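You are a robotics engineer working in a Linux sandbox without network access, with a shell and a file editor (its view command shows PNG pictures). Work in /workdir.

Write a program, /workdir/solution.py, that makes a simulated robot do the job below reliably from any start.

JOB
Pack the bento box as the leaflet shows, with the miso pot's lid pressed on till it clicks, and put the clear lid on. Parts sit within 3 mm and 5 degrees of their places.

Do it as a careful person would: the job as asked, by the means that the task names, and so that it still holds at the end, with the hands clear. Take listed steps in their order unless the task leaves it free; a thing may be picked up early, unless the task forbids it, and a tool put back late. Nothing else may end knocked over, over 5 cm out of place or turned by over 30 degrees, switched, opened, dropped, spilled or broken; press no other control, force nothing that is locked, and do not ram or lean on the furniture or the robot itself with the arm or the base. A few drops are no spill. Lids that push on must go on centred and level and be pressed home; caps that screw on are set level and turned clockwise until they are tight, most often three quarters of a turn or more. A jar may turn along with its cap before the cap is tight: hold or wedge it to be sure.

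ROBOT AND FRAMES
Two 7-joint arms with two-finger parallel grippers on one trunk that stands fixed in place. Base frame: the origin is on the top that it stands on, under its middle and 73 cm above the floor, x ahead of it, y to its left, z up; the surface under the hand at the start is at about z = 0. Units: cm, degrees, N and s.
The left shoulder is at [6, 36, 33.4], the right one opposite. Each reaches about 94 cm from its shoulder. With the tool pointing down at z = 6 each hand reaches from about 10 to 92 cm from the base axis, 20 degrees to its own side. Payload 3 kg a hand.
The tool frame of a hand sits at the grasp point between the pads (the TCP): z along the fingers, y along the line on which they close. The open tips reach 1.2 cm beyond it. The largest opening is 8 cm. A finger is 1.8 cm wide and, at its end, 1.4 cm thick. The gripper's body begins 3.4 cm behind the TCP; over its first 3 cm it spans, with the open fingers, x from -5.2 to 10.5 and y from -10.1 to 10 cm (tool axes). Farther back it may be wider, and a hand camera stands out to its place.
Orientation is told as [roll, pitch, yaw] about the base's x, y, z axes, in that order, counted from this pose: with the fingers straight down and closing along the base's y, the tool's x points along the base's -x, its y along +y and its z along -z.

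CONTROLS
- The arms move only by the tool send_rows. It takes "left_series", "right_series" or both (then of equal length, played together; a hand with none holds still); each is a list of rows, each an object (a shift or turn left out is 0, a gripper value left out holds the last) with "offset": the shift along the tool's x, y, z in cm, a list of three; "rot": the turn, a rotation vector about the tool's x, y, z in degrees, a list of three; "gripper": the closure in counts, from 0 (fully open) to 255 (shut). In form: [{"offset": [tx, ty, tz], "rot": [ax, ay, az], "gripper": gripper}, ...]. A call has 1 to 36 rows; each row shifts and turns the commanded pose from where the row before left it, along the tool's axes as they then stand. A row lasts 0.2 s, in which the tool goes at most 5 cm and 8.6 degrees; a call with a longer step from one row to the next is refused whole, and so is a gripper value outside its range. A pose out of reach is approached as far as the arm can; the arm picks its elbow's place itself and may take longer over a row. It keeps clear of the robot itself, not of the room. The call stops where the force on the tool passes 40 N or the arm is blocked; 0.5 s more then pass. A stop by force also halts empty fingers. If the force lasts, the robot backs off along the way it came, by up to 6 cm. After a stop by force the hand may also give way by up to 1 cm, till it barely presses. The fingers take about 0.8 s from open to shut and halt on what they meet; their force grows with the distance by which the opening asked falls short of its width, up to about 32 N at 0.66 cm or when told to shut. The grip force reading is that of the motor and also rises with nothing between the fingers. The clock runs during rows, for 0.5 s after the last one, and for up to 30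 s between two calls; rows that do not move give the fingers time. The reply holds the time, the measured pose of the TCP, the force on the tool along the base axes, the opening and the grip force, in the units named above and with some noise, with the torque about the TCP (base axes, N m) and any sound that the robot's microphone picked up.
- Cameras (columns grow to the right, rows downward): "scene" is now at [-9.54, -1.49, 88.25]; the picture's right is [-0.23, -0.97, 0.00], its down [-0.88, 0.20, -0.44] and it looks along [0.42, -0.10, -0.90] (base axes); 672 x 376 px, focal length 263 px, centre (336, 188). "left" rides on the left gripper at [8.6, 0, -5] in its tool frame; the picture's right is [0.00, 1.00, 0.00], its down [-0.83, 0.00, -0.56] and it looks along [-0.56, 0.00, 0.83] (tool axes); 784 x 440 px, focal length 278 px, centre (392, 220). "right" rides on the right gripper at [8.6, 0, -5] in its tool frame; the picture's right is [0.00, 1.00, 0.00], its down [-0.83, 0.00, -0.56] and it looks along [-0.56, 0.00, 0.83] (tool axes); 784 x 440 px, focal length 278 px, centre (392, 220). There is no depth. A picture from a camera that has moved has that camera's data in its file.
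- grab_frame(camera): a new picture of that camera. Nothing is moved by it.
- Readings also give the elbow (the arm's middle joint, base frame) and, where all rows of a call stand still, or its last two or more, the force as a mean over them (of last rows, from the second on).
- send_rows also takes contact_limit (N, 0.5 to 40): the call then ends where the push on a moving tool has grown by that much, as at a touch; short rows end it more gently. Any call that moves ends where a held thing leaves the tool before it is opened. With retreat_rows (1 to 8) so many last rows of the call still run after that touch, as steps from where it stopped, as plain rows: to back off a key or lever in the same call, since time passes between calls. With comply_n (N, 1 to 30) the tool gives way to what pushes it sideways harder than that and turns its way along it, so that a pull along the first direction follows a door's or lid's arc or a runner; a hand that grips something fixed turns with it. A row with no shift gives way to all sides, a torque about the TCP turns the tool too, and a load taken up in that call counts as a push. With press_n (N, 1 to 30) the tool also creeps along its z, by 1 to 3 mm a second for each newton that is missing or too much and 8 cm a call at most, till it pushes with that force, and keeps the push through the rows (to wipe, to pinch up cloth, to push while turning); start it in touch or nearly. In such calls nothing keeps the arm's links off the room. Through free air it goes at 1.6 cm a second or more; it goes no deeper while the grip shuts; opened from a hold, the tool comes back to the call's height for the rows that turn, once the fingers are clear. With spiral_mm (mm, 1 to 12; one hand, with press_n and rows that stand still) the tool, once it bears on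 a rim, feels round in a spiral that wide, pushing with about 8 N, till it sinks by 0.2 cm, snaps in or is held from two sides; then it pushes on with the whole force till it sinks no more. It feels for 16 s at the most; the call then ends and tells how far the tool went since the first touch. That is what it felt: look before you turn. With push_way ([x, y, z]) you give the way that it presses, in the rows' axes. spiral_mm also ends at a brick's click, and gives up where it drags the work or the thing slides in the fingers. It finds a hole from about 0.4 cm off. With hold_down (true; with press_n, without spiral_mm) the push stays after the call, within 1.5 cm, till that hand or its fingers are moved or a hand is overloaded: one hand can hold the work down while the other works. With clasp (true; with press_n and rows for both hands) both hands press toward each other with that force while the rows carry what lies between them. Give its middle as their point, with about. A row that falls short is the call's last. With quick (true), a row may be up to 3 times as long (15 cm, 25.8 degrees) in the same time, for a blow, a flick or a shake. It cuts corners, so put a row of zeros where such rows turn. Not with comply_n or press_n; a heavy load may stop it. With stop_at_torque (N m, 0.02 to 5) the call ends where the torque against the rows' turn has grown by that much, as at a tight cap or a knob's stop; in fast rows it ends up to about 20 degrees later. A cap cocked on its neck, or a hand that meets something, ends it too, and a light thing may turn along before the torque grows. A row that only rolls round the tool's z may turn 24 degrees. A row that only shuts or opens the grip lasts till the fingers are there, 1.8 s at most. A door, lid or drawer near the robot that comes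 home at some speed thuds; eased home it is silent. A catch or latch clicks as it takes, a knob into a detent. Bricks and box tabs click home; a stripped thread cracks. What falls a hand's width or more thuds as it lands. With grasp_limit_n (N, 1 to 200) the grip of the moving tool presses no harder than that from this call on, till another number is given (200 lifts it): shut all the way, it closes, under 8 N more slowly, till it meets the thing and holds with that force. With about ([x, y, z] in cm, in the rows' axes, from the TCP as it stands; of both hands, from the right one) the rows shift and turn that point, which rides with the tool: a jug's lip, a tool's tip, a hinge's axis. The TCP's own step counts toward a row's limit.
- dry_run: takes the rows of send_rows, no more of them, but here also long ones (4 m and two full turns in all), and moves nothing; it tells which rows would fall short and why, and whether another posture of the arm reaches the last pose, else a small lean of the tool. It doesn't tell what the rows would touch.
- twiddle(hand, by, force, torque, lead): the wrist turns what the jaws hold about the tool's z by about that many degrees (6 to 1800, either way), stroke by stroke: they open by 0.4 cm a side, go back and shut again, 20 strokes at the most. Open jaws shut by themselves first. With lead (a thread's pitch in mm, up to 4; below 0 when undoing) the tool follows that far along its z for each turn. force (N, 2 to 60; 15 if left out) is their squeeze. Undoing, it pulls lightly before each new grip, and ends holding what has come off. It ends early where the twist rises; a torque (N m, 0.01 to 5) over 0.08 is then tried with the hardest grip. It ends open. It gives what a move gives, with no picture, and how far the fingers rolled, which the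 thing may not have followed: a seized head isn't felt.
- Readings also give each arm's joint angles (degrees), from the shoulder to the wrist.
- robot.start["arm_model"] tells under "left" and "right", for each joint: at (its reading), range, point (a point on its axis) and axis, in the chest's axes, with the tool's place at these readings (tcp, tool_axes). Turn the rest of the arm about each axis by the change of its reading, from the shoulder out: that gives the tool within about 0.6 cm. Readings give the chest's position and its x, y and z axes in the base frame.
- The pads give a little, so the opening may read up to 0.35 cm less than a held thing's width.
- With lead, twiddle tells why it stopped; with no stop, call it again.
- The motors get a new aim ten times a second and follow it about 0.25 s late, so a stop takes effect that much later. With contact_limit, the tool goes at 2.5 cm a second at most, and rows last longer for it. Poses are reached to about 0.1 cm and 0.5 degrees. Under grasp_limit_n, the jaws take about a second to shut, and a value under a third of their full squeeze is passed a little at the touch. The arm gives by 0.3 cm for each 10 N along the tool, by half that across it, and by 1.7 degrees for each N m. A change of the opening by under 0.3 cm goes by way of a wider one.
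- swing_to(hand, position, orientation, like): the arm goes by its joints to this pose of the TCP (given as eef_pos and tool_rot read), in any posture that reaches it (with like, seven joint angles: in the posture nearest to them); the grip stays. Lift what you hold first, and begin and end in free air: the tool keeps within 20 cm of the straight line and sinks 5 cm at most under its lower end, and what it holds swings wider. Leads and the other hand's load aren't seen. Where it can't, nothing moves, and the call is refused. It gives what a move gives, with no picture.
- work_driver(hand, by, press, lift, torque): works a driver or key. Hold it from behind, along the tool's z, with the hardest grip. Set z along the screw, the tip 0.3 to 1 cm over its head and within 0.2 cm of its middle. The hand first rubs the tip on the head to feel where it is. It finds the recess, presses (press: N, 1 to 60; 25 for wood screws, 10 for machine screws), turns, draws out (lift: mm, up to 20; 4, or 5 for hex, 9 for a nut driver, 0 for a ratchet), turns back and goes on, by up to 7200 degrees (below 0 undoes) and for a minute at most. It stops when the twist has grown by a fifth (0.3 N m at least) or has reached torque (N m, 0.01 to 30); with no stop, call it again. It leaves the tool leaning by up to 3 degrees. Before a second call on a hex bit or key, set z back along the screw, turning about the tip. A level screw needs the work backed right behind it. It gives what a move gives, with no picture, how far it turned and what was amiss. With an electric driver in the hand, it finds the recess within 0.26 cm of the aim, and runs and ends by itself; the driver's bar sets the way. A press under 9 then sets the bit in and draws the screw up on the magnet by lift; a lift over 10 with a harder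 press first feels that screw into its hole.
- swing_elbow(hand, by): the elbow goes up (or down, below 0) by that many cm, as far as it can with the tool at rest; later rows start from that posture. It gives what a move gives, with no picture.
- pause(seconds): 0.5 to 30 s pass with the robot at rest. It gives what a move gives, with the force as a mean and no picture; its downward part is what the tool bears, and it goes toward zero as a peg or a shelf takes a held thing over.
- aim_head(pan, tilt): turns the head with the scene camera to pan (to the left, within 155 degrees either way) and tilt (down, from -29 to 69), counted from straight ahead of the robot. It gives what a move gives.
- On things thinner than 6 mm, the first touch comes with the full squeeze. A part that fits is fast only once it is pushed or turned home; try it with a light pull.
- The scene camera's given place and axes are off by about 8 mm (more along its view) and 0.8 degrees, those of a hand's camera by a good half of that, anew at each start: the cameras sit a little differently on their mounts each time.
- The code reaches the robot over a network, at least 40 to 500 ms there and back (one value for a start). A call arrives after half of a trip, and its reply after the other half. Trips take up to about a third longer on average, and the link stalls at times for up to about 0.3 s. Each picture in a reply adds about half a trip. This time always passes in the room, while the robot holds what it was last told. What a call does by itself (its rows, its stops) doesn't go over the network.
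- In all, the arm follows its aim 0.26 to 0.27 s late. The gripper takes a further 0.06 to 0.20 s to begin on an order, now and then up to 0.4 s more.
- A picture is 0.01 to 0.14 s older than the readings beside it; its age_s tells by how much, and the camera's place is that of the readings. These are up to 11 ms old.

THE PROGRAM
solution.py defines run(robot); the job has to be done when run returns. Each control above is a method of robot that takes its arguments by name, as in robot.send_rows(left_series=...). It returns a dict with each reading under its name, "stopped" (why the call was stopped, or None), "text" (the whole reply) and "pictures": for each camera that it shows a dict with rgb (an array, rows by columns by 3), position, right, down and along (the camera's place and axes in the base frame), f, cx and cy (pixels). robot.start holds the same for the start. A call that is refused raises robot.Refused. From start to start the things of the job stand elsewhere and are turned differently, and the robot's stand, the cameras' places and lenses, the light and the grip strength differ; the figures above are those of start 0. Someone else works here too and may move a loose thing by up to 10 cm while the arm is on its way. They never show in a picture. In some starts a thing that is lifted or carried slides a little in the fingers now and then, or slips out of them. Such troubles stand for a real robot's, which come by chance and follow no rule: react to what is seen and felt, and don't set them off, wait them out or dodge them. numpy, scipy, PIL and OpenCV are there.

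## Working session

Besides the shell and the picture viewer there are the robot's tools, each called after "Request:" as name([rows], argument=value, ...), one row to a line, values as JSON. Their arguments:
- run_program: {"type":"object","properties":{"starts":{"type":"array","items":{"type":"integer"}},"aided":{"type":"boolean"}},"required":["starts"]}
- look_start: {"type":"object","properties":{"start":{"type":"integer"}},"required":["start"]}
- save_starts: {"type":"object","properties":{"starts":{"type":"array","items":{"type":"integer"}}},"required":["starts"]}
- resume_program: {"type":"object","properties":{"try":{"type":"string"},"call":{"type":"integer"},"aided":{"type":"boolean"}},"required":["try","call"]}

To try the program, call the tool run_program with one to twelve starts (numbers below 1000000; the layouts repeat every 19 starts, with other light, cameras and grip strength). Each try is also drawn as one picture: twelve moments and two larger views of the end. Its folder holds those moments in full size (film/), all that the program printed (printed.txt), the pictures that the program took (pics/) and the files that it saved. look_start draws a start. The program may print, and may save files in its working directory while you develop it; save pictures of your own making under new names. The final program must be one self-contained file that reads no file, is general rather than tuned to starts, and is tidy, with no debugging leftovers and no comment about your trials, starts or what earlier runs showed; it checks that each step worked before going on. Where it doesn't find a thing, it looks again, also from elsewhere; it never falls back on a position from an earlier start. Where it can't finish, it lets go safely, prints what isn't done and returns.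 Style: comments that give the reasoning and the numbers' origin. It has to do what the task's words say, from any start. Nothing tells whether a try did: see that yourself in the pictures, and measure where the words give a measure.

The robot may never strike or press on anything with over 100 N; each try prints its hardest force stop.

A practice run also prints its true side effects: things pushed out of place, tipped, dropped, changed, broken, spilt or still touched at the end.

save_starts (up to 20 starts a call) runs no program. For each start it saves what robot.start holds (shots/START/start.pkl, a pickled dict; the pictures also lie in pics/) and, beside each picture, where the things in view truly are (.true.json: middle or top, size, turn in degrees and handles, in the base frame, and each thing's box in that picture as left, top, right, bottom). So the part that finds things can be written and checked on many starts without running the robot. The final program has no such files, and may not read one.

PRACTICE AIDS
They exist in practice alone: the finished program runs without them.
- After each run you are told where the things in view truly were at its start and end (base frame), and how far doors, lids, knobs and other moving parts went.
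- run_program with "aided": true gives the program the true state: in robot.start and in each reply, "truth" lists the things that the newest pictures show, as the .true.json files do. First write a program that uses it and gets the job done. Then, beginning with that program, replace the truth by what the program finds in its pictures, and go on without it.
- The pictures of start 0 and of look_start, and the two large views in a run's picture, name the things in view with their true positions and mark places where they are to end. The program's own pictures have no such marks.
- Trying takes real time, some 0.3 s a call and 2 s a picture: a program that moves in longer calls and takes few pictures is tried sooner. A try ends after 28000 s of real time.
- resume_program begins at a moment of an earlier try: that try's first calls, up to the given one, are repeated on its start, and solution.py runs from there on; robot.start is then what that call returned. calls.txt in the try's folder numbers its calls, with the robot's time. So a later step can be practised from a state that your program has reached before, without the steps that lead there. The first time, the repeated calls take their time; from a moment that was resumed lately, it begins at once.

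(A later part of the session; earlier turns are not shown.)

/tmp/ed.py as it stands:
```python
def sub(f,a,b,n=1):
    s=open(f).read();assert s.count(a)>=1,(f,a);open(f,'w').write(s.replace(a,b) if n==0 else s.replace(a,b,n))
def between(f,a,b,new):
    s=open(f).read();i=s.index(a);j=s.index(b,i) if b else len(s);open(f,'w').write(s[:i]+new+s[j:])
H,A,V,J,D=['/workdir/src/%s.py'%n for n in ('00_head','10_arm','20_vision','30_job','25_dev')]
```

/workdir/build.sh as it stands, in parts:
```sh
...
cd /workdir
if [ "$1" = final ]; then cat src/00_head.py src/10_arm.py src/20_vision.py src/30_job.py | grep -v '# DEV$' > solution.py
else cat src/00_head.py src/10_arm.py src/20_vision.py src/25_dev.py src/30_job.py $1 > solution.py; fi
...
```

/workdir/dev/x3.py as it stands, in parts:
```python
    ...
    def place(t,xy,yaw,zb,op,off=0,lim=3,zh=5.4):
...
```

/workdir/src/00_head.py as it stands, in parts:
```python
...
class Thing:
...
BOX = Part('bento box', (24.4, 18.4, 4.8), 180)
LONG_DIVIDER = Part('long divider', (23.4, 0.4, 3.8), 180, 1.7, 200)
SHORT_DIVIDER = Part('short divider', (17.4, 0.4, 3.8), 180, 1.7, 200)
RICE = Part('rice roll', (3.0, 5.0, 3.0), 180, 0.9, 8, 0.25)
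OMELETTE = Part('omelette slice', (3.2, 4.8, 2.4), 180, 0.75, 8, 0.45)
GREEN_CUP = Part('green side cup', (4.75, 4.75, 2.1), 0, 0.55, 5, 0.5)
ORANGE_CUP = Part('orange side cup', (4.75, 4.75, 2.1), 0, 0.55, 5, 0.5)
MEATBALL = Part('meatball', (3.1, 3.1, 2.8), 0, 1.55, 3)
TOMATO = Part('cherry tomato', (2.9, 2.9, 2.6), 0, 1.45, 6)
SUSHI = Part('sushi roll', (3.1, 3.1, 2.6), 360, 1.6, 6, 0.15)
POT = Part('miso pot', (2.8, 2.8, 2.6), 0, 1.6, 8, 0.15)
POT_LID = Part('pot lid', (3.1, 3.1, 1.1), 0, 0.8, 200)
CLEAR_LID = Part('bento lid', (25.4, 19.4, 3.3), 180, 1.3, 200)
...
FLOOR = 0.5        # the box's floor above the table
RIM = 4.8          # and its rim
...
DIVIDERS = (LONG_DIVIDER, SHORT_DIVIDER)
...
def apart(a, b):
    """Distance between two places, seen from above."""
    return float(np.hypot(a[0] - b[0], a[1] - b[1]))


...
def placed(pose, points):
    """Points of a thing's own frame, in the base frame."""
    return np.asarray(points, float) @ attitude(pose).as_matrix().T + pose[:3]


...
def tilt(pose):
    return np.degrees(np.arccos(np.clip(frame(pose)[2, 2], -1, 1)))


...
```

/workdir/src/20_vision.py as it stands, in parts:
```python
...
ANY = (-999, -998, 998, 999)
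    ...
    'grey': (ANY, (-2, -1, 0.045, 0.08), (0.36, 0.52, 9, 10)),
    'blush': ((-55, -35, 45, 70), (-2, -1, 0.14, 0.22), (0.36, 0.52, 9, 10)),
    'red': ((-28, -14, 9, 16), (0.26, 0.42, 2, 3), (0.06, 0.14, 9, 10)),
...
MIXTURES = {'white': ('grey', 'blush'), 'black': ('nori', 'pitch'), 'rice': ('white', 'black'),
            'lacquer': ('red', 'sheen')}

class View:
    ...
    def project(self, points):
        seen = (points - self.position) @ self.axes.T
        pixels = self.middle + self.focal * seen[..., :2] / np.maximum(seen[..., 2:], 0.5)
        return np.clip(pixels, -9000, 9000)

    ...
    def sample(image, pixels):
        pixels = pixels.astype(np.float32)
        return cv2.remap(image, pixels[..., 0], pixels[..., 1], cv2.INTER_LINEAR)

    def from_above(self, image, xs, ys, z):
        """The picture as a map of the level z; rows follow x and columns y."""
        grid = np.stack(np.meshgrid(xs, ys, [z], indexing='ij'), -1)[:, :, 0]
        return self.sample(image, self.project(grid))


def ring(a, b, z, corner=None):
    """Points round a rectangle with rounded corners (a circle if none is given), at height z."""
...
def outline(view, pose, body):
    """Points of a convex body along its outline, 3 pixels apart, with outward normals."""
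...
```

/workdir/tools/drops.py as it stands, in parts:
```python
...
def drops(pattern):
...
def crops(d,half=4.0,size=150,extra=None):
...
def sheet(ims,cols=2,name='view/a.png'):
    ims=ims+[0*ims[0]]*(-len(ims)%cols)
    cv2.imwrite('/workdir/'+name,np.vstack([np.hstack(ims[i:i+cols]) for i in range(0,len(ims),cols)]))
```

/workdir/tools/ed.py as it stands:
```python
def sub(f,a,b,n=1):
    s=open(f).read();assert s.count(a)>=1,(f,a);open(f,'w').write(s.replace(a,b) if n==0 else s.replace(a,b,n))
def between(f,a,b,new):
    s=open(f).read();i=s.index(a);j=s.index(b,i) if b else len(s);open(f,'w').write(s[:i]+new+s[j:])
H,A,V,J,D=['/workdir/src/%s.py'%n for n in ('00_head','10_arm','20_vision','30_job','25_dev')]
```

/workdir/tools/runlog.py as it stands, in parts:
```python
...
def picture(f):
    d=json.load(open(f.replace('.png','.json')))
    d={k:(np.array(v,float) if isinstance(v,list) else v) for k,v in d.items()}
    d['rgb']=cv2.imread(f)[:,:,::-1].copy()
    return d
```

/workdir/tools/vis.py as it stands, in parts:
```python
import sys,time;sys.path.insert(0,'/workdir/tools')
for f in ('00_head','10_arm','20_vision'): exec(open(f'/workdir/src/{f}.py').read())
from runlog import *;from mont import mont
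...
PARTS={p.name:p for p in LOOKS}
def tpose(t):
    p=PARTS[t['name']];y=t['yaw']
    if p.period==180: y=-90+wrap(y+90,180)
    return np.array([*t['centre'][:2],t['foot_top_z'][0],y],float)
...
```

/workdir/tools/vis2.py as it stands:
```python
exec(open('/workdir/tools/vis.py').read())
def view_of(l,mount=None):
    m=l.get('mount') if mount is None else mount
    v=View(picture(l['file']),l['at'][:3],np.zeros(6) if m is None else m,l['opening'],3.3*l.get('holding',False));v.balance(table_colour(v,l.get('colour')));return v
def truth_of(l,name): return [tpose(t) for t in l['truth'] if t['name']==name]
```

View /workdir/view/a.png

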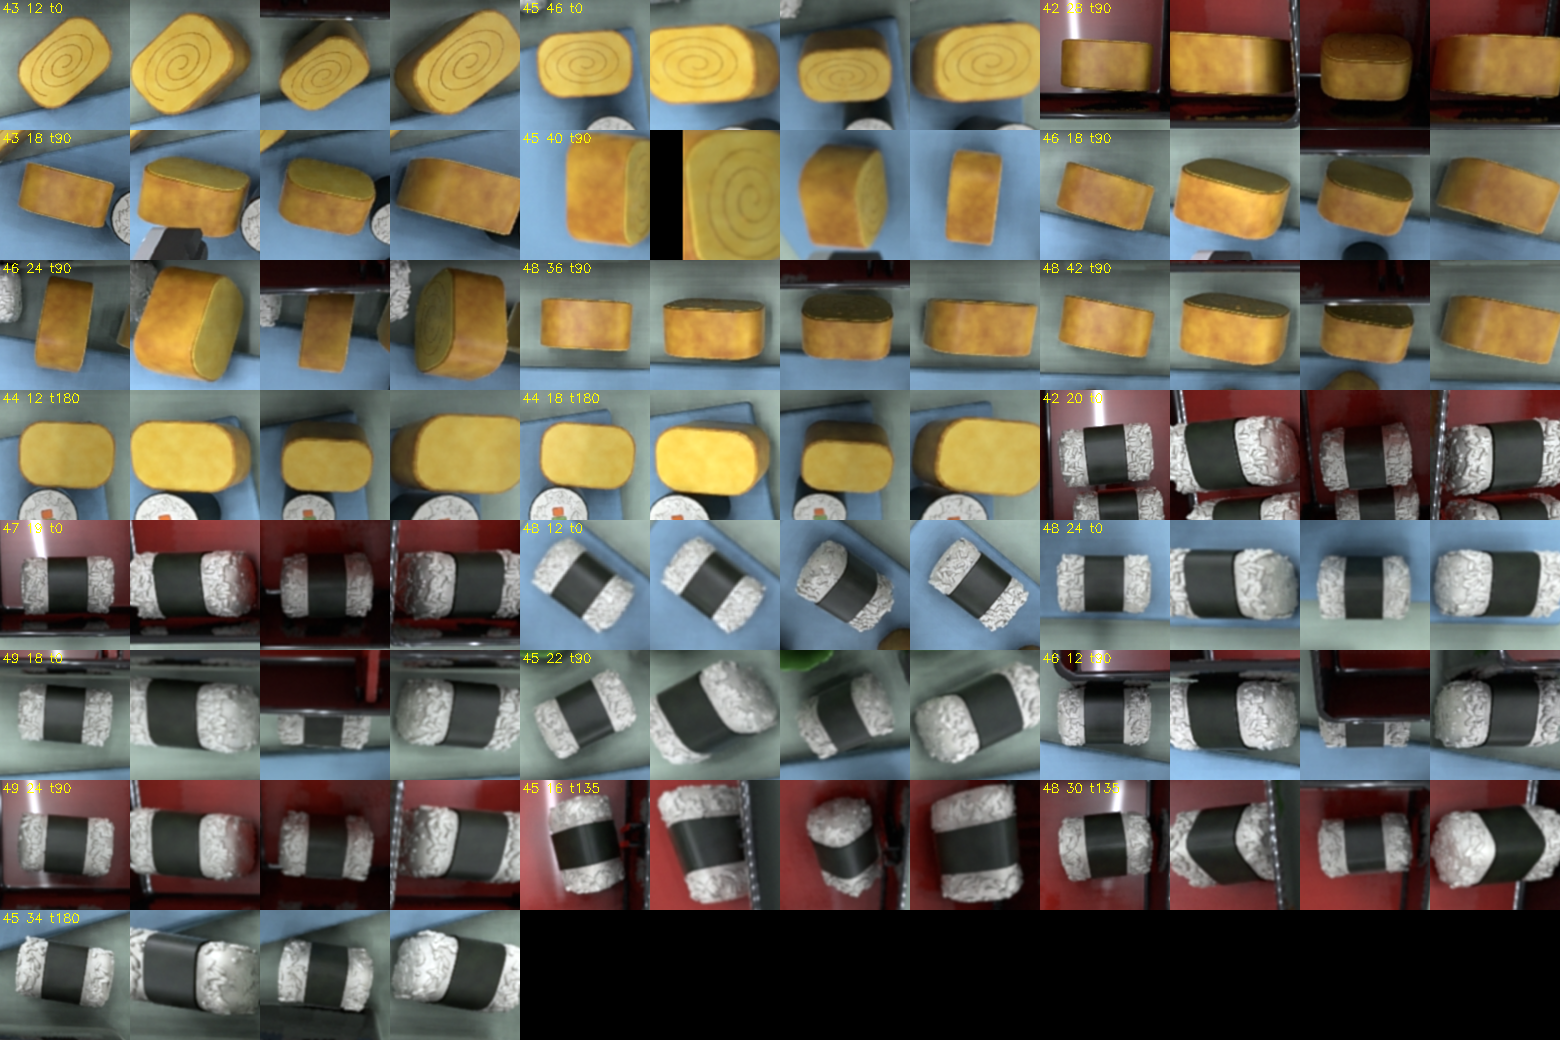

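```bash
cd /workdir; cat > src/22_tumbled.py <<'E'
# ------------------------------------------------------------------ seeing what has tumbled

def loft(rings, *paints):
    """A surface through rings of points, with the colour of each strip between two of them."""
    return np.array(rings, np.float32), paints * ((len(rings) - 1) // len(paints))


def lathed(profile, *paints):
    return loft([ring(width, width, z)[::3] for width, z in profile], *paints)


def frame_ring(a, b, z, counts):
    """Points spread along a rectangle, so many on each side and on each end."""
    corners = np.array([[a, b, 0], [-a, b, 0], [-a, -b, 0], [a, -b, 0], [a, b, 0]]) / 2 + [0, 0, z]
    return np.vstack([np.linspace(p, q, count, endpoint=False)
                      for p, q, count in zip(corners, corners[1:], counts * 2)])


def bar(length, width, low, high, paint):
    """An upright plate, as sections along its length."""
    stops = np.linspace(-length / 2, length / 2, int(length / 1.7) + 1)
    sections = [(0, 0, stops[0]), *((width, high - low, x) for x in stops), (0, 0, stops[-1])]
    return loft([frame_ring(*section, (1, 4))[:, [2, 0, 1]] + [0, 0, (low + high) / 2] for section in sections], paint)


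def globe(width, height, paint):
    angles = np.radians(np.arange(-90, 91, 30))
    return lathed(zip(width * np.cos(angles), height / 2 * (1 + np.sin(angles))), paint)


def can(bottom, top, height):
    return [(0, 0), (0.6 * bottom, 0), (bottom, 0), ((bottom + top) / 2, height / 2),
            (top, height), (0.6 * top, height), (0, height)]


# Each thing's whole surface, by which it is known however it lies.
SOLIDS = {
    LONG_DIVIDER: [bar(23.4, 0.4, 0, 3.8, 'lacquer')],
    SHORT_DIVIDER: [bar(17.4, 0.4, 0, 3.8, 'lacquer')],
    RICE: [loft([ring(width, width, y, width / 4)[1::3][::-1, [0, 2, 1]] + [0, 0, 1.5] for width, y in (
        (0, -2.45), (2.0, -2.4), (2.85, -2.0), (2.85, -1), (2.9, 0), (2.85, 1), (2.85, 2.0), (2.0, 2.4), (0, 2.45))],
        *['white'] * 3, 'black', 'black', *['white'] * 3)],
    OMELETTE: [loft([ring(3.15 * k, 4.75 * k, z, 1.17 * k)[1::3] for k, z in can(1, 1, 2.36)], 'egg')],
    GREEN_CUP: [lathed(can(3.9, 4.7, 2.05), 'green')],
    ORANGE_CUP: [lathed(can(3.9, 4.7, 2.05), 'orange')],
    MEATBALL: [globe(3.0, 2.9, 'meat')],
    TOMATO: [globe(2.8, 2.65, 'scarlet')],
    SUSHI: [lathed(can(2.95, 2.95, 2.56), 'filling', 'white', 'black', 'black', 'white', 'filling')],
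    POT: [lathed([(0, 0), (2.7, 0), (2.75, 1.0), (2.75, 1.9), (2.35, 2.58), (2.0, 2.58), (0, 2.58)],
                 *['china'] * 5, 'brown')],
    POT_LID: [lathed(can(3.06, 3.06, 1.05), 'blue')],
    CLEAR_LID: [loft([frame_ring(25.4 - inset, 19.4 - inset, z, (8, 6))
                      for inset, z in ((0, 0), (0, 1.3), (0.8, 1.3), (0.8, 0), (0, 0))], 'dark'),
                bar(6.0, 1.2, 1.3, 3.3, 'dark')],
}


def colour_maps(view, part, known):
    """Where a picture has each of a part's colours, leaving out the `known` bodies of these colours."""
    maps = {}
    for paint in {paint for _, paints in SOLIDS[part] for paint in paints}:
        maps[paint] = (view.paint(paint) * view.clear).astype(np.float32)
        for points, paints in known:
            if paint in paints:
                pixels = view.project(points[(points - view.position) @ view.axes[2] > 1])
                if len(pixels):
                    cv2.fillConvexPoly(maps[paint], cv2.convexHull(pixels.astype(np.int32)), 0)
    return {**maps, 'any': np.max(list(maps.values()), axis=0)}


def surface_match(view, maps, points, paints, slack):
    """How well each of many placings of a loft (placing, ring, point, xyz) suits a picture.

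    Half of it is for the colours of the faces that show, and half for a step
    in colour within `slack` cm of the outline.
    """
    count = len(points)
    here = view.project(points).astype(np.float32)
    there = np.roll(here, -1, 2)
    up, across = there[:, 1:] - here[:, :-1], here[:, 1:] - there[:, :-1]
    area = np.maximum(across[..., 0] * up[..., 1] - across[..., 1] * up[..., 0], 0)
    middles = (here[:, 1:] + here[:, :-1] + there[:, 1:] + there[:, :-1]) / 4
    colour = sum((view.sample(maps[paint], middles[:, k]) * area[:, k]).sum(1) for k, paint in enumerate(paints))
    shows = (area > 0).astype(np.int8)
    edge, length = np.zeros(count), np.full(count, 1e-6)
    reach = slack * view.focal / np.linalg.norm(points[:, 0, 0] - view.position, axis=1)
    for start, end, side in ((here[:, 1:-1], there[:, 1:-1], shows[:, 1:] - shows[:, :-1]),
                             (here[:, 1:], here[:, :-1], shows - np.roll(shows, 1, 2))):
        on = np.nonzero(side)
        if len(on[0]):
            middle, step = (start[on] + end[on]) / 2, end[on] - start[on]
            size = np.hypot(*step.T) + 1e-6
            inward = step[:, ::-1] * [1, -1] * (side[on] * np.maximum(reach[on[0]], 1) / size)[:, None]
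            inner, outer = (view.sample_many(view.rgb, middle + k * inward) for k in (1, -1))
            contrast = np.linalg.norm(inner - outer, axis=1) / (inner + outer + 0.1).sum(1)
            own, beyond = (view.sample_many(maps['any'], middle + k * inward) for k in (1, -1))
            evidence = own * np.minimum(contrast / 0.05, 1) * (1 - 0.4 * beyond)
            edge += np.bincount(on[0], evidence * size, count)
            length += np.bincount(on[0], size, count)
    return (colour / (area.sum((1, 2)) + 1e-6) + edge / length) / 2


def tumbled_poses(views, part, known, near, radius):
    """(match, pose) of the likeliest ways in which a part lies within `radius` of a place.

    Thousands of guesses are strewn over the pixels of its colours. Each then climbs
    by ever smaller random steps, while the worse ones are given up.
    """
    random, size = np.random.default_rng(0), np.array(part.size)
    maps = [colour_maps(view, part, known) for view in views]
    middle = size * [0, 0, 0.5]

    def match(turns, places, slack):
        total = np.zeros(len(places))
        for rings, paints in SOLIDS[part]:
            for k in range(0, len(places), 1000):
                points = ((rings - middle).reshape(-1, 3) @ turns[k:k + 1000].transpose(0, 2, 1)
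                          + places[k:k + 1000, None]).reshape(-1, *rings.shape)
                sunk = np.maximum(-0.15 - points[..., 2].min((1, 2)), 0)
                total[k:k + 1000] += np.mean([surface_match(view, colours, points, paints, slack)
                                              for view, colours in zip(views, maps)], axis=0) - 0.3 * sunk
        return total / len(SOLIDS[part])
    large = size[0] > 10
    spots = near[:2] + random.uniform(-1, 1, (400000, 2)) * (radius + size[0] / 2)
    spots = np.c_[spots, random.uniform(0.2, 6.0 + 2 * large, len(spots))]
    seen = np.mean([view.sample_many(colours['any'], view.project(spots)) for view, colours in zip(views, maps)], axis=0)
    spots = random.choice(spots, 12000 if large else 4000, p=(seen**4 + 1e-9) / (seen**4 + 1e-9).sum())
    angles = random.uniform(-180, 180, (len(spots), 3))
    if large:
        # A long thing lies nearly level, and the pixel may be anywhere on it.
        angles[:, 1:] = random.normal(0, 7, (len(spots), 2)) + (part in DIVIDERS) * np.c_[0 * angles[:, 0], angles[:, 2] // 90 * 90]
    turns = Rotation.from_euler('ZYX', angles, degrees=True)
    places = spots - large * turns.apply(random.choice(SOLIDS[part][-1][0].reshape(-1, 3), len(spots)) - middle)
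    scores = match(turns.as_matrix(), places, 0.4)
    # A turn about each axis is scaled to move the thing's far ends by as much as a shift does.
    levers = np.hypot(size[[1, 2, 0]], size[[2, 0, 1]]) / 2
    for step, keep in zip(np.geomspace(0.7, 0.04, 36), np.geomspace(200, 6, 36).astype(int)):
        best = np.argsort(-scores)[:keep]
        brood = 700 // keep + 2
        moves = random.normal(0, step, (keep, brood, 6)) * (random.random((keep, brood, 6)) < 0.5)
        moves[:, 0] = 0
        moves, parents = moves.reshape(-1, 6), np.repeat(best, brood)
        places = places[parents] + turns[parents].apply(moves[:, :3])
        turns = turns[parents] * Rotation.from_rotvec(moves[:, 3:] / levers)
        scores = match(turns.as_matrix(), places, np.clip(step, 0.1, 0.4))
        fittest = scores.reshape(keep, brood).argmax(1) + brood * np.arange(keep)
        turns, places, scores = turns[fittest], places[fittest], scores[fittest]
    return [(scores[k], np.append(places[k] - turns[int(k)].apply(middle), turns[int(k)].as_euler('ZYX', degrees=True)))
            for k in np.argsort(-scores)]


E
python3 - <<'E'
exec(open('/workdir/tools/ed.py').read())
sub(V,"""            'lacquer': ('red', 'sheen')}""","""            'lacquer': ('red', 'sheen'), 'egg': ('yellow', 'orange'), 'china': ('white', 'dusk'),
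            'filling': ('white', 'orange', 'green')}""")
sub(V,"""    'blush':""","""    'dusk': (ANY, (-2, -1, 0.045, 0.08), (0.18, 0.30, 9, 10)),
    'blush':""")
sub(V,"""    def from_above(self""","""    def sample_many(self, image, pixels):
        \"\"\"Like `sample`, for a list of pixels longer than OpenCV takes at once.\"\"\"
        return np.concatenate([self.sample(image, pixels[None, k:k + 30000])[0] for k in range(0, len(pixels), 30000)])

    def from_above(self""")
sub('/workdir/tools/vis.py',"('00_head','10_arm','20_vision')","('00_head','10_arm','20_vision','22_tumbled')")
sub('/workdir/build.sh','src/20_vision.py','src/20_vision.py src/22_tumbled.py',0)
sub('/workdir/tools/ed.py',"H,A,V,J,D=","T='/workdir/src/22_tumbled.py'\nH,A,V,J,D=")
E
cat >> tools/drops.py <<'E'
def known_of(l):
    K=[]
    for n,p in l['things']:
        part=PARTS[n]
        if part is CLEAR_LID: continue
        for rings,paints in SOLIDS[part]: K.append((placed(p,rings.reshape(-1,3)),paints))
    return K
def centre(part,pose): return placed(pose,[0,0,part.size[2]/2])
def mesh_px(v,part,pose):
    out=[]
    for rings,_ in SOLIDS[part]:
        P=rings.reshape(-1,3)
        if part.size[0]<10:
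            Q,_=outline(v,pose,P);out.append(v.project(placed(pose,Q)));out.append(v.project(placed(pose,rings[-3])))
        else: out.append(v.project(placed(pose,P)))
    return np.vstack(out)
E
cat > /tmp/t1.py <<'E'
exec(open('/workdir/tools/drops.py').read())
import pickle
D=drops('03[89]_*')
names=sys.argv[1].split(',');D=[d for d in D if any(n in d['name'] for n in names)]
D.sort(key=lambda d:d['name']);ims=[]
for d in D:
    part=PARTS[d['name']];views=[view_of(l) for l in d['round']];t0=time.time()
    R=tumbled_poses(views,part,known_of(d['round'][0]),views[0].position if d['truth'] is None else d['spot']+[.5,-.5,0],3)
    s,p=R[0];c=centre(part,p)
    if d['truth'] is None: d['spot']=c
    print(d['run'][-2:],d['i'],d['name'][:8],'%.2f'%s,'err',c-d['spot'],'tilt %.0f'%tilt(p),d['truth'] and d['truth']['tilt'],'%.1fs'%(time.time()-t0),flush=True)
    big=part.size[0]>10
    ims.append(crops(d,16 if big else 3.6,200 if big else 130,lambda v:mesh_px(v,part,p)))
sheet(ims,2 if big else 3,sys.argv[2])
E
export OMP_NUM_THREADS=1; (python3 /tmp/t1.py sushi,pot view/a.png > /tmp/o1.txt 2>&1 &  python3 /tmp/t1.py divider view/b.png > /tmp/o2.txt 2>&1; wait); cat /tmp/o1.txt /tmp/o2.txt
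```

```text
42 92 miso pot 0.84 err [-0.02  0.06  0.14] tilt 4 0 1.4s
44 53 miso pot 0.72 err [-0.06  0.02  0.07] tilt 4 0 1.3s
45 74 miso pot 0.75 err [0.06 0.08 0.09] tilt 5 0 1.2s
46 64 miso pot 0.85 err [-0.06  0.02  0.09] tilt 1 0 1.3s
47 65 miso pot 0.77 err [-2.3   4.76  0.55] tilt 172 0 1.3s
49 77 miso pot 0.63 err [-0.09 -0.16 -0.06] tilt 167 90 1.4s
40 75 pot lid 0.47 err [0. 0. 0.] tilt 88 None 1.3s
41 69 pot lid 0.58 err [0. 0. 0.] tilt 140 None 1.2s
42 98 pot lid 0.67 err [0. 0. 0.] tilt 146 None 1.2s
43 64 pot lid 0.80 err [0. 0. 0.] tilt 178 None 1.2s
45 80 pot lid 0.57 err [0. 0. 0.] tilt 171 None 1.2s
46 70 pot lid 0.75 err [0. 0. 0.] tilt 179 None 1.2s
47 71 pot lid 0.45 err [0. 0. 0.] tilt 135 None 1.2s
48 89 pot lid 0.84 err [0. 0. 0.] tilt 177 None 1.2s
49 83 pot lid 0.59 err [0. 0. 0.] tilt 140 None 1.3s
40 59 sushi ro 0.80 err [-0.08 -0.02 -0.02] tilt 73 72 1.3s
41 61 sushi ro 0.73 err [-0.04 -0.06  0.  ] tilt 176 0 1.3s
42 72 sushi ro 0.81 err [-0.04 -0.05  0.02] tilt 109 71 1.3s
43 44 sushi ro 0.82 err [ 0.01  0.05 -0.06] tilt 176 0 1.2s
43 50 sushi ro 0.78 err [ 0.22 -0.15  0.03] tilt 160 21 1.2s
46 49 sushi ro 0.88 err [ 0.01  0.   -0.04] tilt 176 180 1.3s
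48 81 sushi ro 0.75 err [0.13 0.67 1.49] tilt 106 90 1.2s
49 59 sushi ro 0.75 err [-0.13  0.15  0.14] tilt 164 0 1.2s
49 65 sushi ro 0.69 err [ 3.73  3.78 -0.32] tilt 84 0 1.3s
43 72 long div 0.77 err [ 0.2   2.49 -0.57] tilt 12 13 2.6s
44 61 long div 0.85 err [-0.01  0.07 -0.1 ] tilt 88 91 2.5s
45 88 long div 0.74 err [-0.16  2.28 -0.54] tilt 167 14 2.5s
46 77 long div 0.58 err [-8.94 11.32  1.99] tilt 77 4 2.6s
48 96 long div 0.63 err [-0.51  3.84 -2.2 ] tilt 178 15 2.4s
43 79 short di 0.83 err [-0.01  0.09 -0.04] tilt 93 90 2.0s
44 68 short di 0.87 err [-7.21  2.94  1.13] tilt 95 90 2.1s
45 95 short di 0.94 err [-0.07  0.01 -0.07] tilt 51 127 2.0s
46 84 short di 0.72 err [ 0.05 -0.01 -0.11] tilt 178 0 2.1s
48 103 short di 0.77 err [0.02 0.04 0.15] tilt 83 88 2.1s
```

View /workdir/view/a.png

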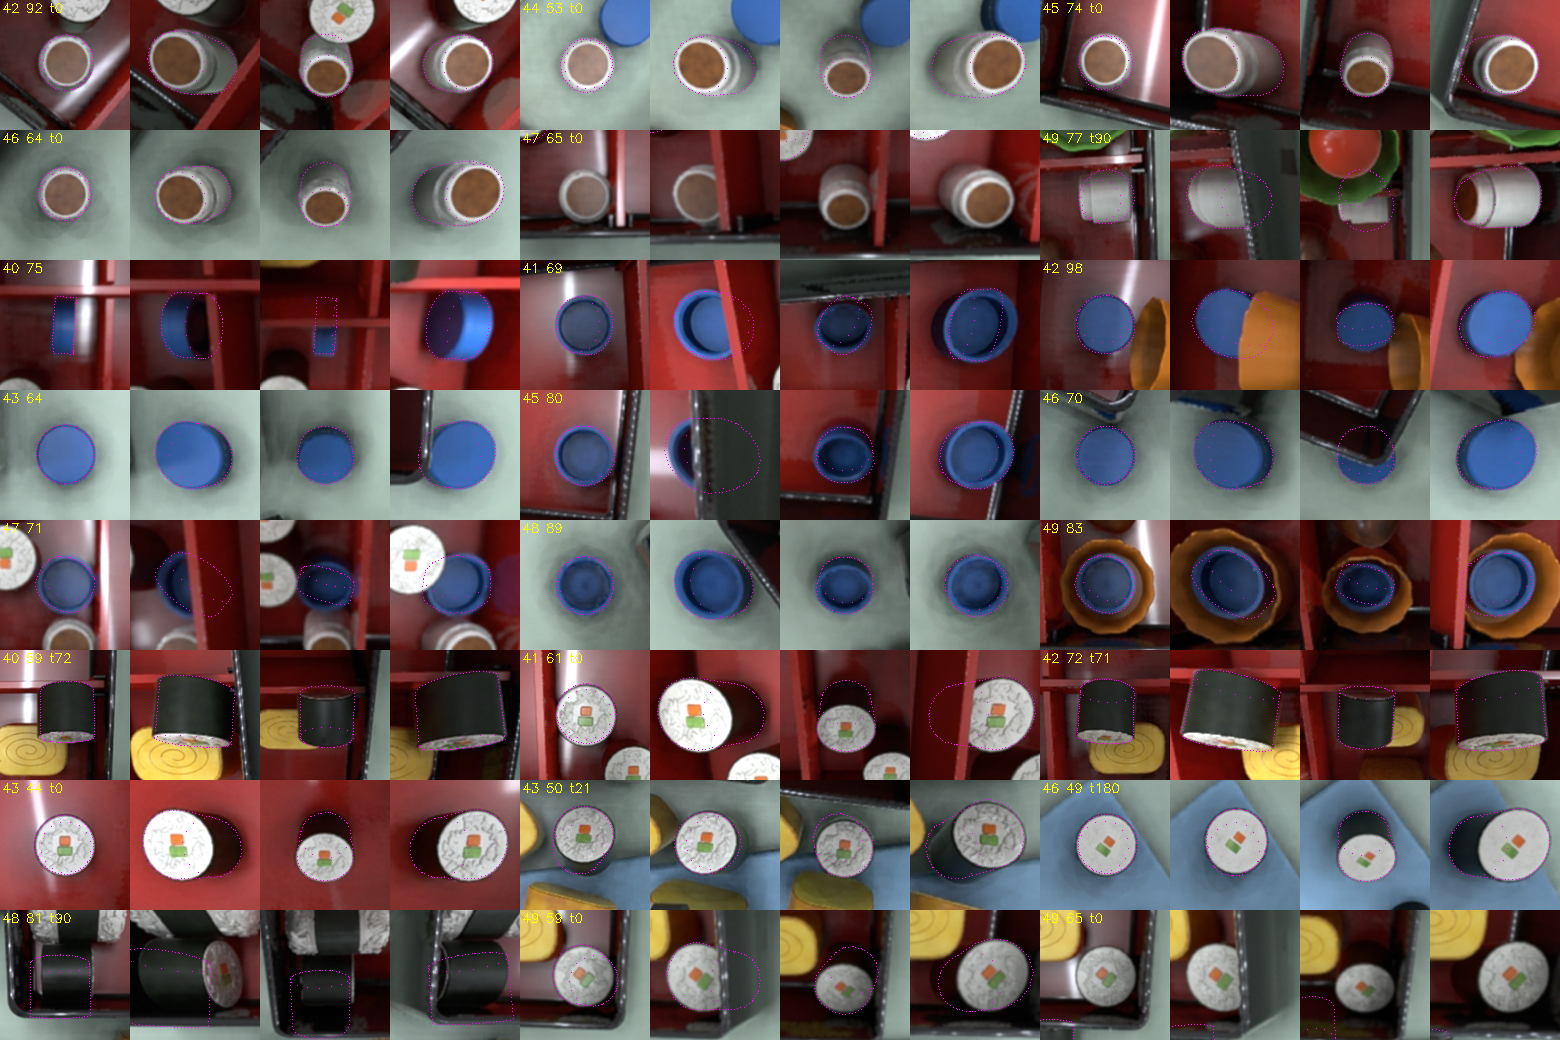

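View /workdir/view/b.png

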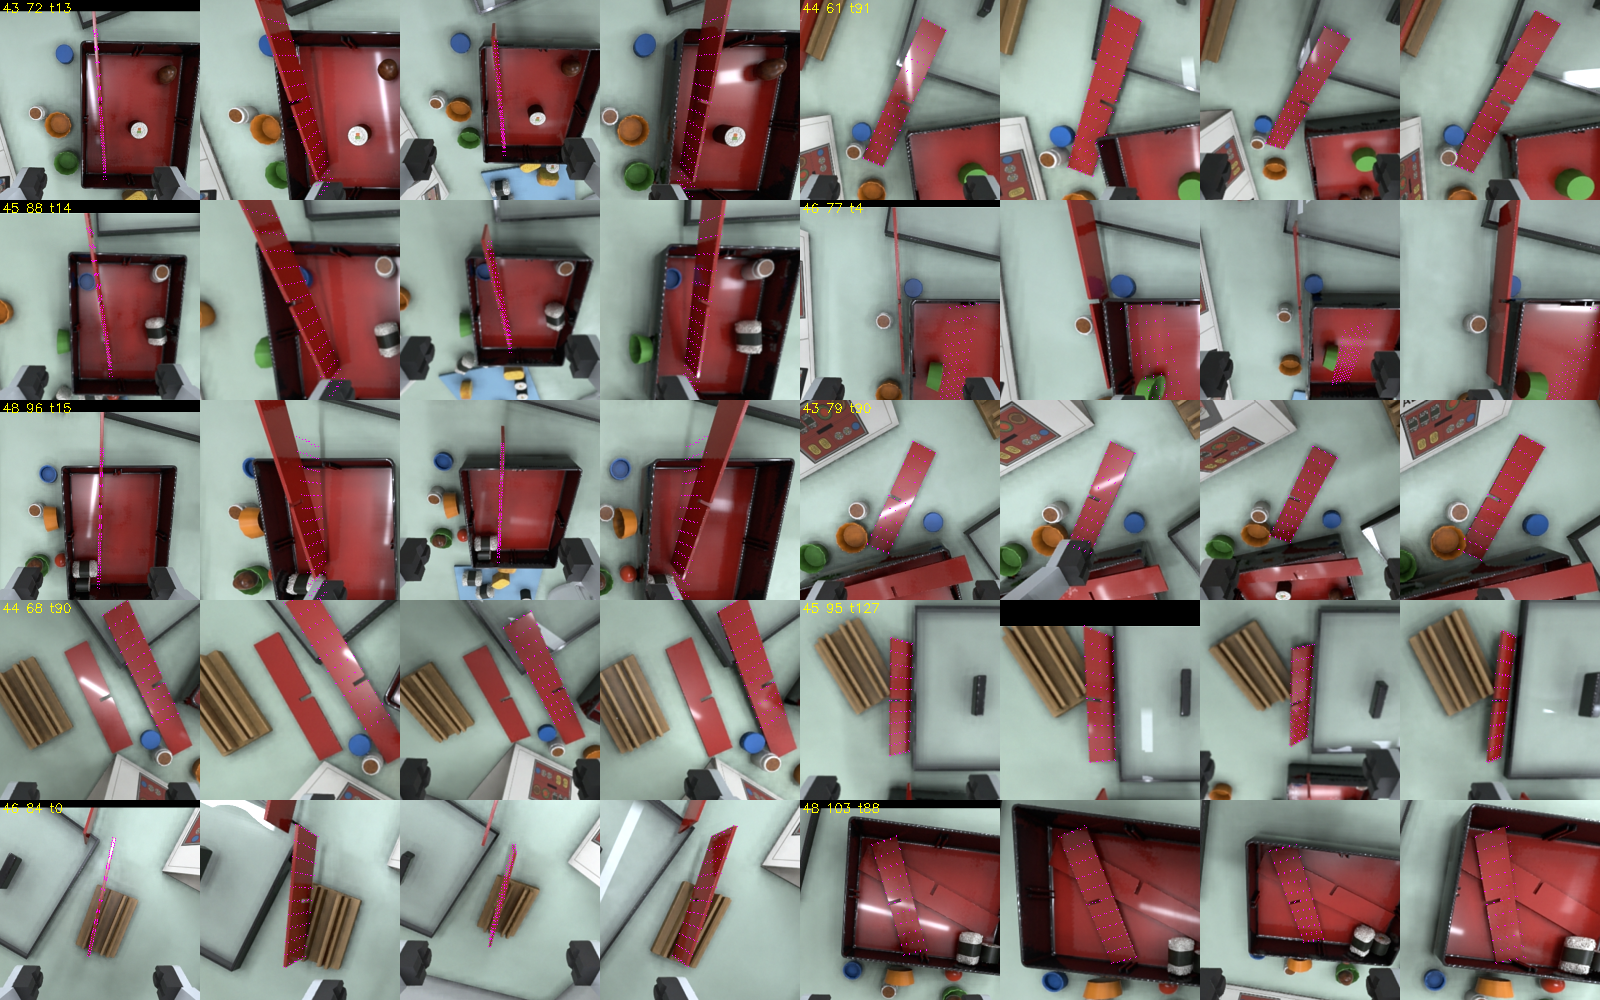

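```bash
cd /workdir; python3 - <<'E'
exec(open('/workdir/tools/ed.py').read())
sub(T,'''SOLIDS = {
''','''SOLIDS = {
    BOX: [loft([frame_ring(24.4 - inset, 18.4 - inset, z, (16, 12)) for inset, z in (
        (0.5, 0), (0.3, 1.6), (0.1, 3.2), (0, RIM), (0.8, RIM), (0.8, 3.3), (0.8, 1.9), (0.8, FLOOR))], 'dark')],
''')
between(T,'def colour_maps(','def tumbled_poses(','''class Clues:
    """What a picture has to tell about a part, once the known things are accounted for.

    Each of its maps has three layers: how much a pixel is of the part's colour, how much
    it counts (not at all where a known thing of that colour is), and the known things' distance.
    """

    def __init__(self, view, part, known):
        self.view, faces = view, []
        for thing in known:
            for rings, paints in SOLIDS[thing.part]:
                here = placed(thing.pose, rings)
                there = np.roll(here, -1, 1)
                quads = np.stack([here[:-1], there[:-1], there[1:], here[1:]], 2)
                distances = np.linalg.norm(quads - view.position, axis=3).max(2)
                faces += [(distances[k, n], paints[k], quads[k, n])
                          for k, n in np.argwhere(((quads - view.position) @ view.axes[2]).min(2) > 1)]
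        names = sorted({paint for _, paint, _ in faces})
        distance, painted = np.full_like(view.clear, 999), np.full_like(view.clear, -1)
        for far, paint, quad in sorted(faces, key=lambda face: -face[0]):
            corners = np.round(view.project(quad)).astype(np.int32)
            cv2.fillConvexPoly(distance, corners, far)
            cv2.fillConvexPoly(painted, corners, names.index(paint))
        explained = sum(view.paint(paint) * cv2.dilate(np.uint8(painted == k), np.ones((5, 5)))
                        for k, paint in enumerate(names)).clip(0, 1)
        shares = {paint: view.paint(paint) for _, paints in SOLIDS[part] for paint in paints}
        shares['any'] = np.max(list(shares.values()), axis=0)
        self.maps = {paint: np.dstack([share * (1 - explained) * view.clear, (1 - share * explained) * view.clear,
                                       distance]).astype(np.float32) for paint, share in shares.items()}

    def read(self, paint, pixels, distances):
        """The first two layers at these pixels, or nothing where a known thing is nearer."""
        layers = self.view.sample_many(self.maps[paint], pixels.reshape(-1, 2)).reshape(*distances.shape, 3)
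        return np.moveaxis(layers[..., :2], -1, 0) * (distances < layers[..., 2] + 0.3)

    def tally(self, points, paints, slack):
        """Counts (agreeing, visible, all) for each of many placings of a loft (placing, ring, point).

        They are given first for the faces' colours, then for a step in colour within `slack` cm of the outline.
        """
        view, counts = self.view, np.zeros((2, 3, len(points)))
        distances = np.linalg.norm(points - view.position, axis=3)
        here = view.project(points).astype(np.float32)
        there = np.roll(here, -1, 2)
        up, across = there[:, 1:] - here[:, :-1], here[:, 1:] - there[:, :-1]
        areas = np.maximum(across[..., 0] * up[..., 1] - across[..., 1] * up[..., 0], 0)
        middles = (here[:, 1:] + here[:, :-1] + there[:, 1:] + there[:, :-1]) / 4
        for k, paint in enumerate(paints):
            agreeing, visible = self.read(paint, middles[:, k], (distances[:, k] + distances[:, k + 1]) / 2)
            counts[0] += (np.array([agreeing, visible, np.ones_like(visible)]) * areas[:, k]).sum(2)
        # The outline runs between the faces that are turned to the camera and the others.
        shown = (areas > 0).astype(np.int8)
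        for start, end, side in ((here[:, 1:-1], there[:, 1:-1], shown[:, 1:] - shown[:, :-1]),
                                 (here[:, 1:], here[:, :-1], shown - np.roll(shown, 1, 2))):
            on = np.nonzero(side)
            middle, step, distance = (start[on] + end[on]) / 2, end[on] - start[on], distances[:, 1:][on]
            length = np.hypot(*step.T) + 1e-6
            inward = step[:, ::-1] * [1, -1] * (side[on] * np.maximum(slack * view.focal / distance, 1) / length)[:, None]
            inner, outer = (view.sample_many(view.rgb, middle + k * inward) for k in (1, -1))
            contrast = np.linalg.norm(inner - outer, axis=1) / (inner + outer + 0.1).sum(1)
            (own, visible), (beyond, _) = (self.read('any', middle + k * inward, distance) for k in (1, -1))
            agreeing = own * np.minimum(contrast / 0.05, 1) * (1 - 0.4 * beyond)
            counts[1] += [np.bincount(on[0], weights * length, len(points)) for weights in (agreeing, visible, 1)]
        return counts


''')
between(T,'    maps = [colour_maps','    large = size[0]','''    clues = [Clues(view, part, known) for view in views]
    middle = size * [0, 0, 0.5]

    def match(turns, places, slack):
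        """The outline counts the more, the nearer the guesses have come."""
        if len(places) > 1000:
            return np.append(match(turns[:1000], places[:1000], slack), match(turns[1000:], places[1000:], slack))
        scores = []
        for rings, paints in SOLIDS[part]:
            points = ((rings - middle).reshape(-1, 3) @ turns.transpose(0, 2, 1) + places[:, None]).reshape(-1, *rings.shape)
            agreeing, visible, whole = sum(clue.tally(points, paints, slack) for clue in clues).swapaxes(0, 1)
            colour, edges = agreeing / np.maximum(visible, 0.6 * whole + 1e-6)
            sunk = np.maximum(-0.15 - points[..., 2].min((1, 2)), 0)
            scores.append(edges + (0.2 + slack) * (colour - edges) - 0.3 * sunk)
        return np.mean(scores, axis=0)
''')
sub(T,"""[view.sample_many(colours['any'], view.project(spots)) for view, colours in zip(views, maps)]""","""[clue.read('any', clue.view.project(spots), np.zeros(len(spots)))[0] for clue in clues]""")
sub(V,"""        return np.concatenate([self.sample(image, pixels[None, k:k + 30000])[0] for k in range(0, len(pixels), 30000)])""",
"""        rows = np.resize(pixels, (len(pixels) // 1000 + 1, 1000, 2))
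        return self.sample(image, rows).reshape(-1, 3)[:len(pixels)]""")
sub(V,"for a list of pixels longer than OpenCV takes at once.","of three layers, for a list of pixels that may be longer than OpenCV takes.")
s=open('/workdir/tools/drops.py').read()
a=s.index('def known_of');b=s.index('def centre')
s=s[:a]+'''def known_of(l):
    K=[Thing(BOX,l['box'])]
    for n,p in l['things']:
        part=PARTS[n];c=[t for t in l['truth'] if t['name']==n and apart(t['centre'],p)<1.5]
        if c and c[0]['tilt']<5: p=tpose(c[0])
        K.append(Thing(part,p))
    return K
'''+s[b:]
open('/workdir/tools/drops.py','w').write(s)
E
export OMP_NUM_THREADS=1; (python3 /tmp/t1.py sushi,pot view/a.png > /tmp/o1.txt 2>&1 &  python3 /tmp/t1.py divider,bento view/b.png > /tmp/o2.txt 2>&1; wait); cat /tmp/o1.txt /tmp/o2.txt
```

```text
42 92 miso pot 0.85 err [0.01 0.09 0.15] tilt 6 0 2.8s
44 53 miso pot 0.69 err [-0.03 -0.03 -0.  ] tilt 2 0 2.3s
45 74 miso pot 0.77 err [-0.01  0.1   0.04] tilt 5 0 2.4s
46 64 miso pot 0.83 err [-0.06  0.02  0.1 ] tilt 2 0 2.4s
47 65 miso pot 0.76 err [-0.02 -0.08  0.1 ] tilt 12 0 2.8s
49 77 miso pot 0.82 err [ 0.07 -0.15 -0.07] tilt 85 90 2.8s
40 75 pot lid 0.54 err [0. 0. 0.] tilt 88 None 2.5s
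41 69 pot lid 0.64 err [0. 0. 0.] tilt 8 None 2.3s
42 98 pot lid 0.68 err [0. 0. 0.] tilt 2 None 2.2s
43 64 pot lid 0.83 err [0. 0. 0.] tilt 3 None 2.4s
45 80 pot lid 0.68 err [0. 0. 0.] tilt 180 None 2.5s
46 70 pot lid 0.86 err [0. 0. 0.] tilt 1 None 2.5s
40 82 bento li 0.60 err [-0.06 -0.07 -0.09] tilt 14 14 6.9s
41 76 bento li 0.56 err [-0.01  0.08 -0.17] tilt 15 16 6.5s
43 86 bento li 0.53 err [ 0.    0.03 -0.21] tilt 12 12 6.2s
44 81 bento li 0.54 err [ 0.02  0.06 -0.14] tilt 0 0 6.1s
45 102 bento li 0.49 err [ 0.07  0.07 -0.22] tilt 5 4 20.9s
46 91 bento li 0.46 err [ 0.04 -0.1  -0.28] tilt 10 11 5.4s
47 78 bento li 0.64 err [-0.07 -0.02 -0.13] tilt 3 2 5.5s
48 110 bento li 0.52 err [-0.02  0.07 -0.15] tilt 4 4 5.4s
49 90 bento li 0.61 err [-0.08  0.05 -0.18] tilt 5 5 5.3s
43 72 long div 0.74 err [-0.04 -2.28  0.44] tilt 168 13 3.9s
44 61 long div 0.82 err [-0.02  0.06 -0.1 ] tilt 87 91 4.0s
45 88 long div 0.68 err [ 0.2  -2.35  0.61] tilt 12 14 4.0s
46 77 long div 0.62 err [-17.74  11.48  -1.73] tilt 109 4 4.0s
48 96 long div 0.61 err [-0.87  7.94 -1.44] tilt 169 15 3.9s
43 79 short di 0.83 err [-0.    0.08 -0.07] tilt 92 90 3.3s
44 68 short di 0.83 err [-7.22  2.94  1.12] tilt 85 90 3.4s
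45 95 short di 0.93 err [-0.06 -0.   -0.07] tilt 129 127 3.2s
46 84 short di 0.72 err [ 0.04 -0.07 -0.11] tilt 178 0 3.1sbash:  3900 Killed                     python3 /tmp/t1.py divider,bento view/b.png > /tmp/o2.txt 2>&1
```

```bash
cd /workdir; free -m; ps aux --sort=-rss | head -5 | cut -c1-150; tail -3 /tmp/o1.txt; cat tools/runlog.py; export OMP_NUM_THREADS=1; sed -i 's/flush=True)/resource.getrusage(0).ru_maxrss\/\/1000,flush=True)/; s/^import pickle/import pickle,resource/' /tmp/t1.py; python3 /tmp/t1.py sushi view/a.png
```

```text
               total        used        free      shared  buff/cache   available
Mem:            3984         246        3839          13          44        3737
Swap:              0           0           0
USER       PID %CPU %MEM    VSZ   RSS TTY      STAT START   TIME COMMAND
root         1  0.6  0.3  65876 13312 ?        S<Ll 12:09   1:00 /process_api --firecracker-init --addr 0.0.0.0:2024 --max-ws-buffer-size 32768 --bloc
agent     3922  0.0  0.1   7112  4236 ?        R    14:42   0:00 ps aux --sort=-rss
agent      974  0.0  0.0   5948  3404 ?        Ss   12:09   0:00 bash /dev/fd/3
43 64 pot lid 0.83 err [0. 0. 0.] tilt 3 None 2.4s
45 80 pot lid 0.68 err [0. 0. 0.] tilt 180 None 2.5s
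46 70 pot lid 0.86 err [0. 0. 0.] tilt 1 None 2.5s
import pickle,glob,json,cv2,numpy as np
def runlog(run):
    d=sorted(glob.glob(f"/workdir/runs/{run}*"))[0]
    L=pickle.load(open(d+'/log.pkl','rb'))
    F=[f for f in sorted(glob.glob(d+'/pics/*.png'),key=lambda f:int(f.split('/')[-1].split('_')[0])) if '/000_' not in f and 'scene' not in f]
    for l,f in zip(L,F): l['file']=f
    return L
def picture(f):
    d=json.load(open(f.replace('.png','.json')))
    d={k:(np.array(v,float) if isinstance(v,list) else v) for k,v in d.items()}
    d['rgb']=cv2.imread(f)[:,:,::-1].copy()
    return d
40 59 sushi ro 0.86 err [-0.08 -0.03 -0.01] tilt 73 72 2.0s 404
41 61 sushi ro 0.83 err [-0.04 -0.06  0.05] tilt 0 0 2.3s 637
42 72 sushi ro 0.82 err [-0.03 -0.06  0.03] tilt 109 71 2.3s 869
43 44 sushi ro 0.82 err [ 0.01  0.03 -0.  ] tilt 1 0 2.5s 1101
43 50 sushi ro 0.76 err [ 0.17 -0.07  0.13] tilt 157 21 2.2s 1329
46 49 sushi ro 0.87 err [ 0.02 -0.04 -0.02] tilt 178 180 2.3s 1561
48 81 sushi ro 0.73 err [ 0.15 -0.15  0.98] tilt 84 90 2.3s 1793
49 59 sushi ro 0.83 err [ 0.06 -0.01  0.01] tilt 2 0 2.2s 2024
49 65 sushi ro 0.87 err [ 3.71  3.7  -0.28] tilt 92 0 2.2s 2256
```

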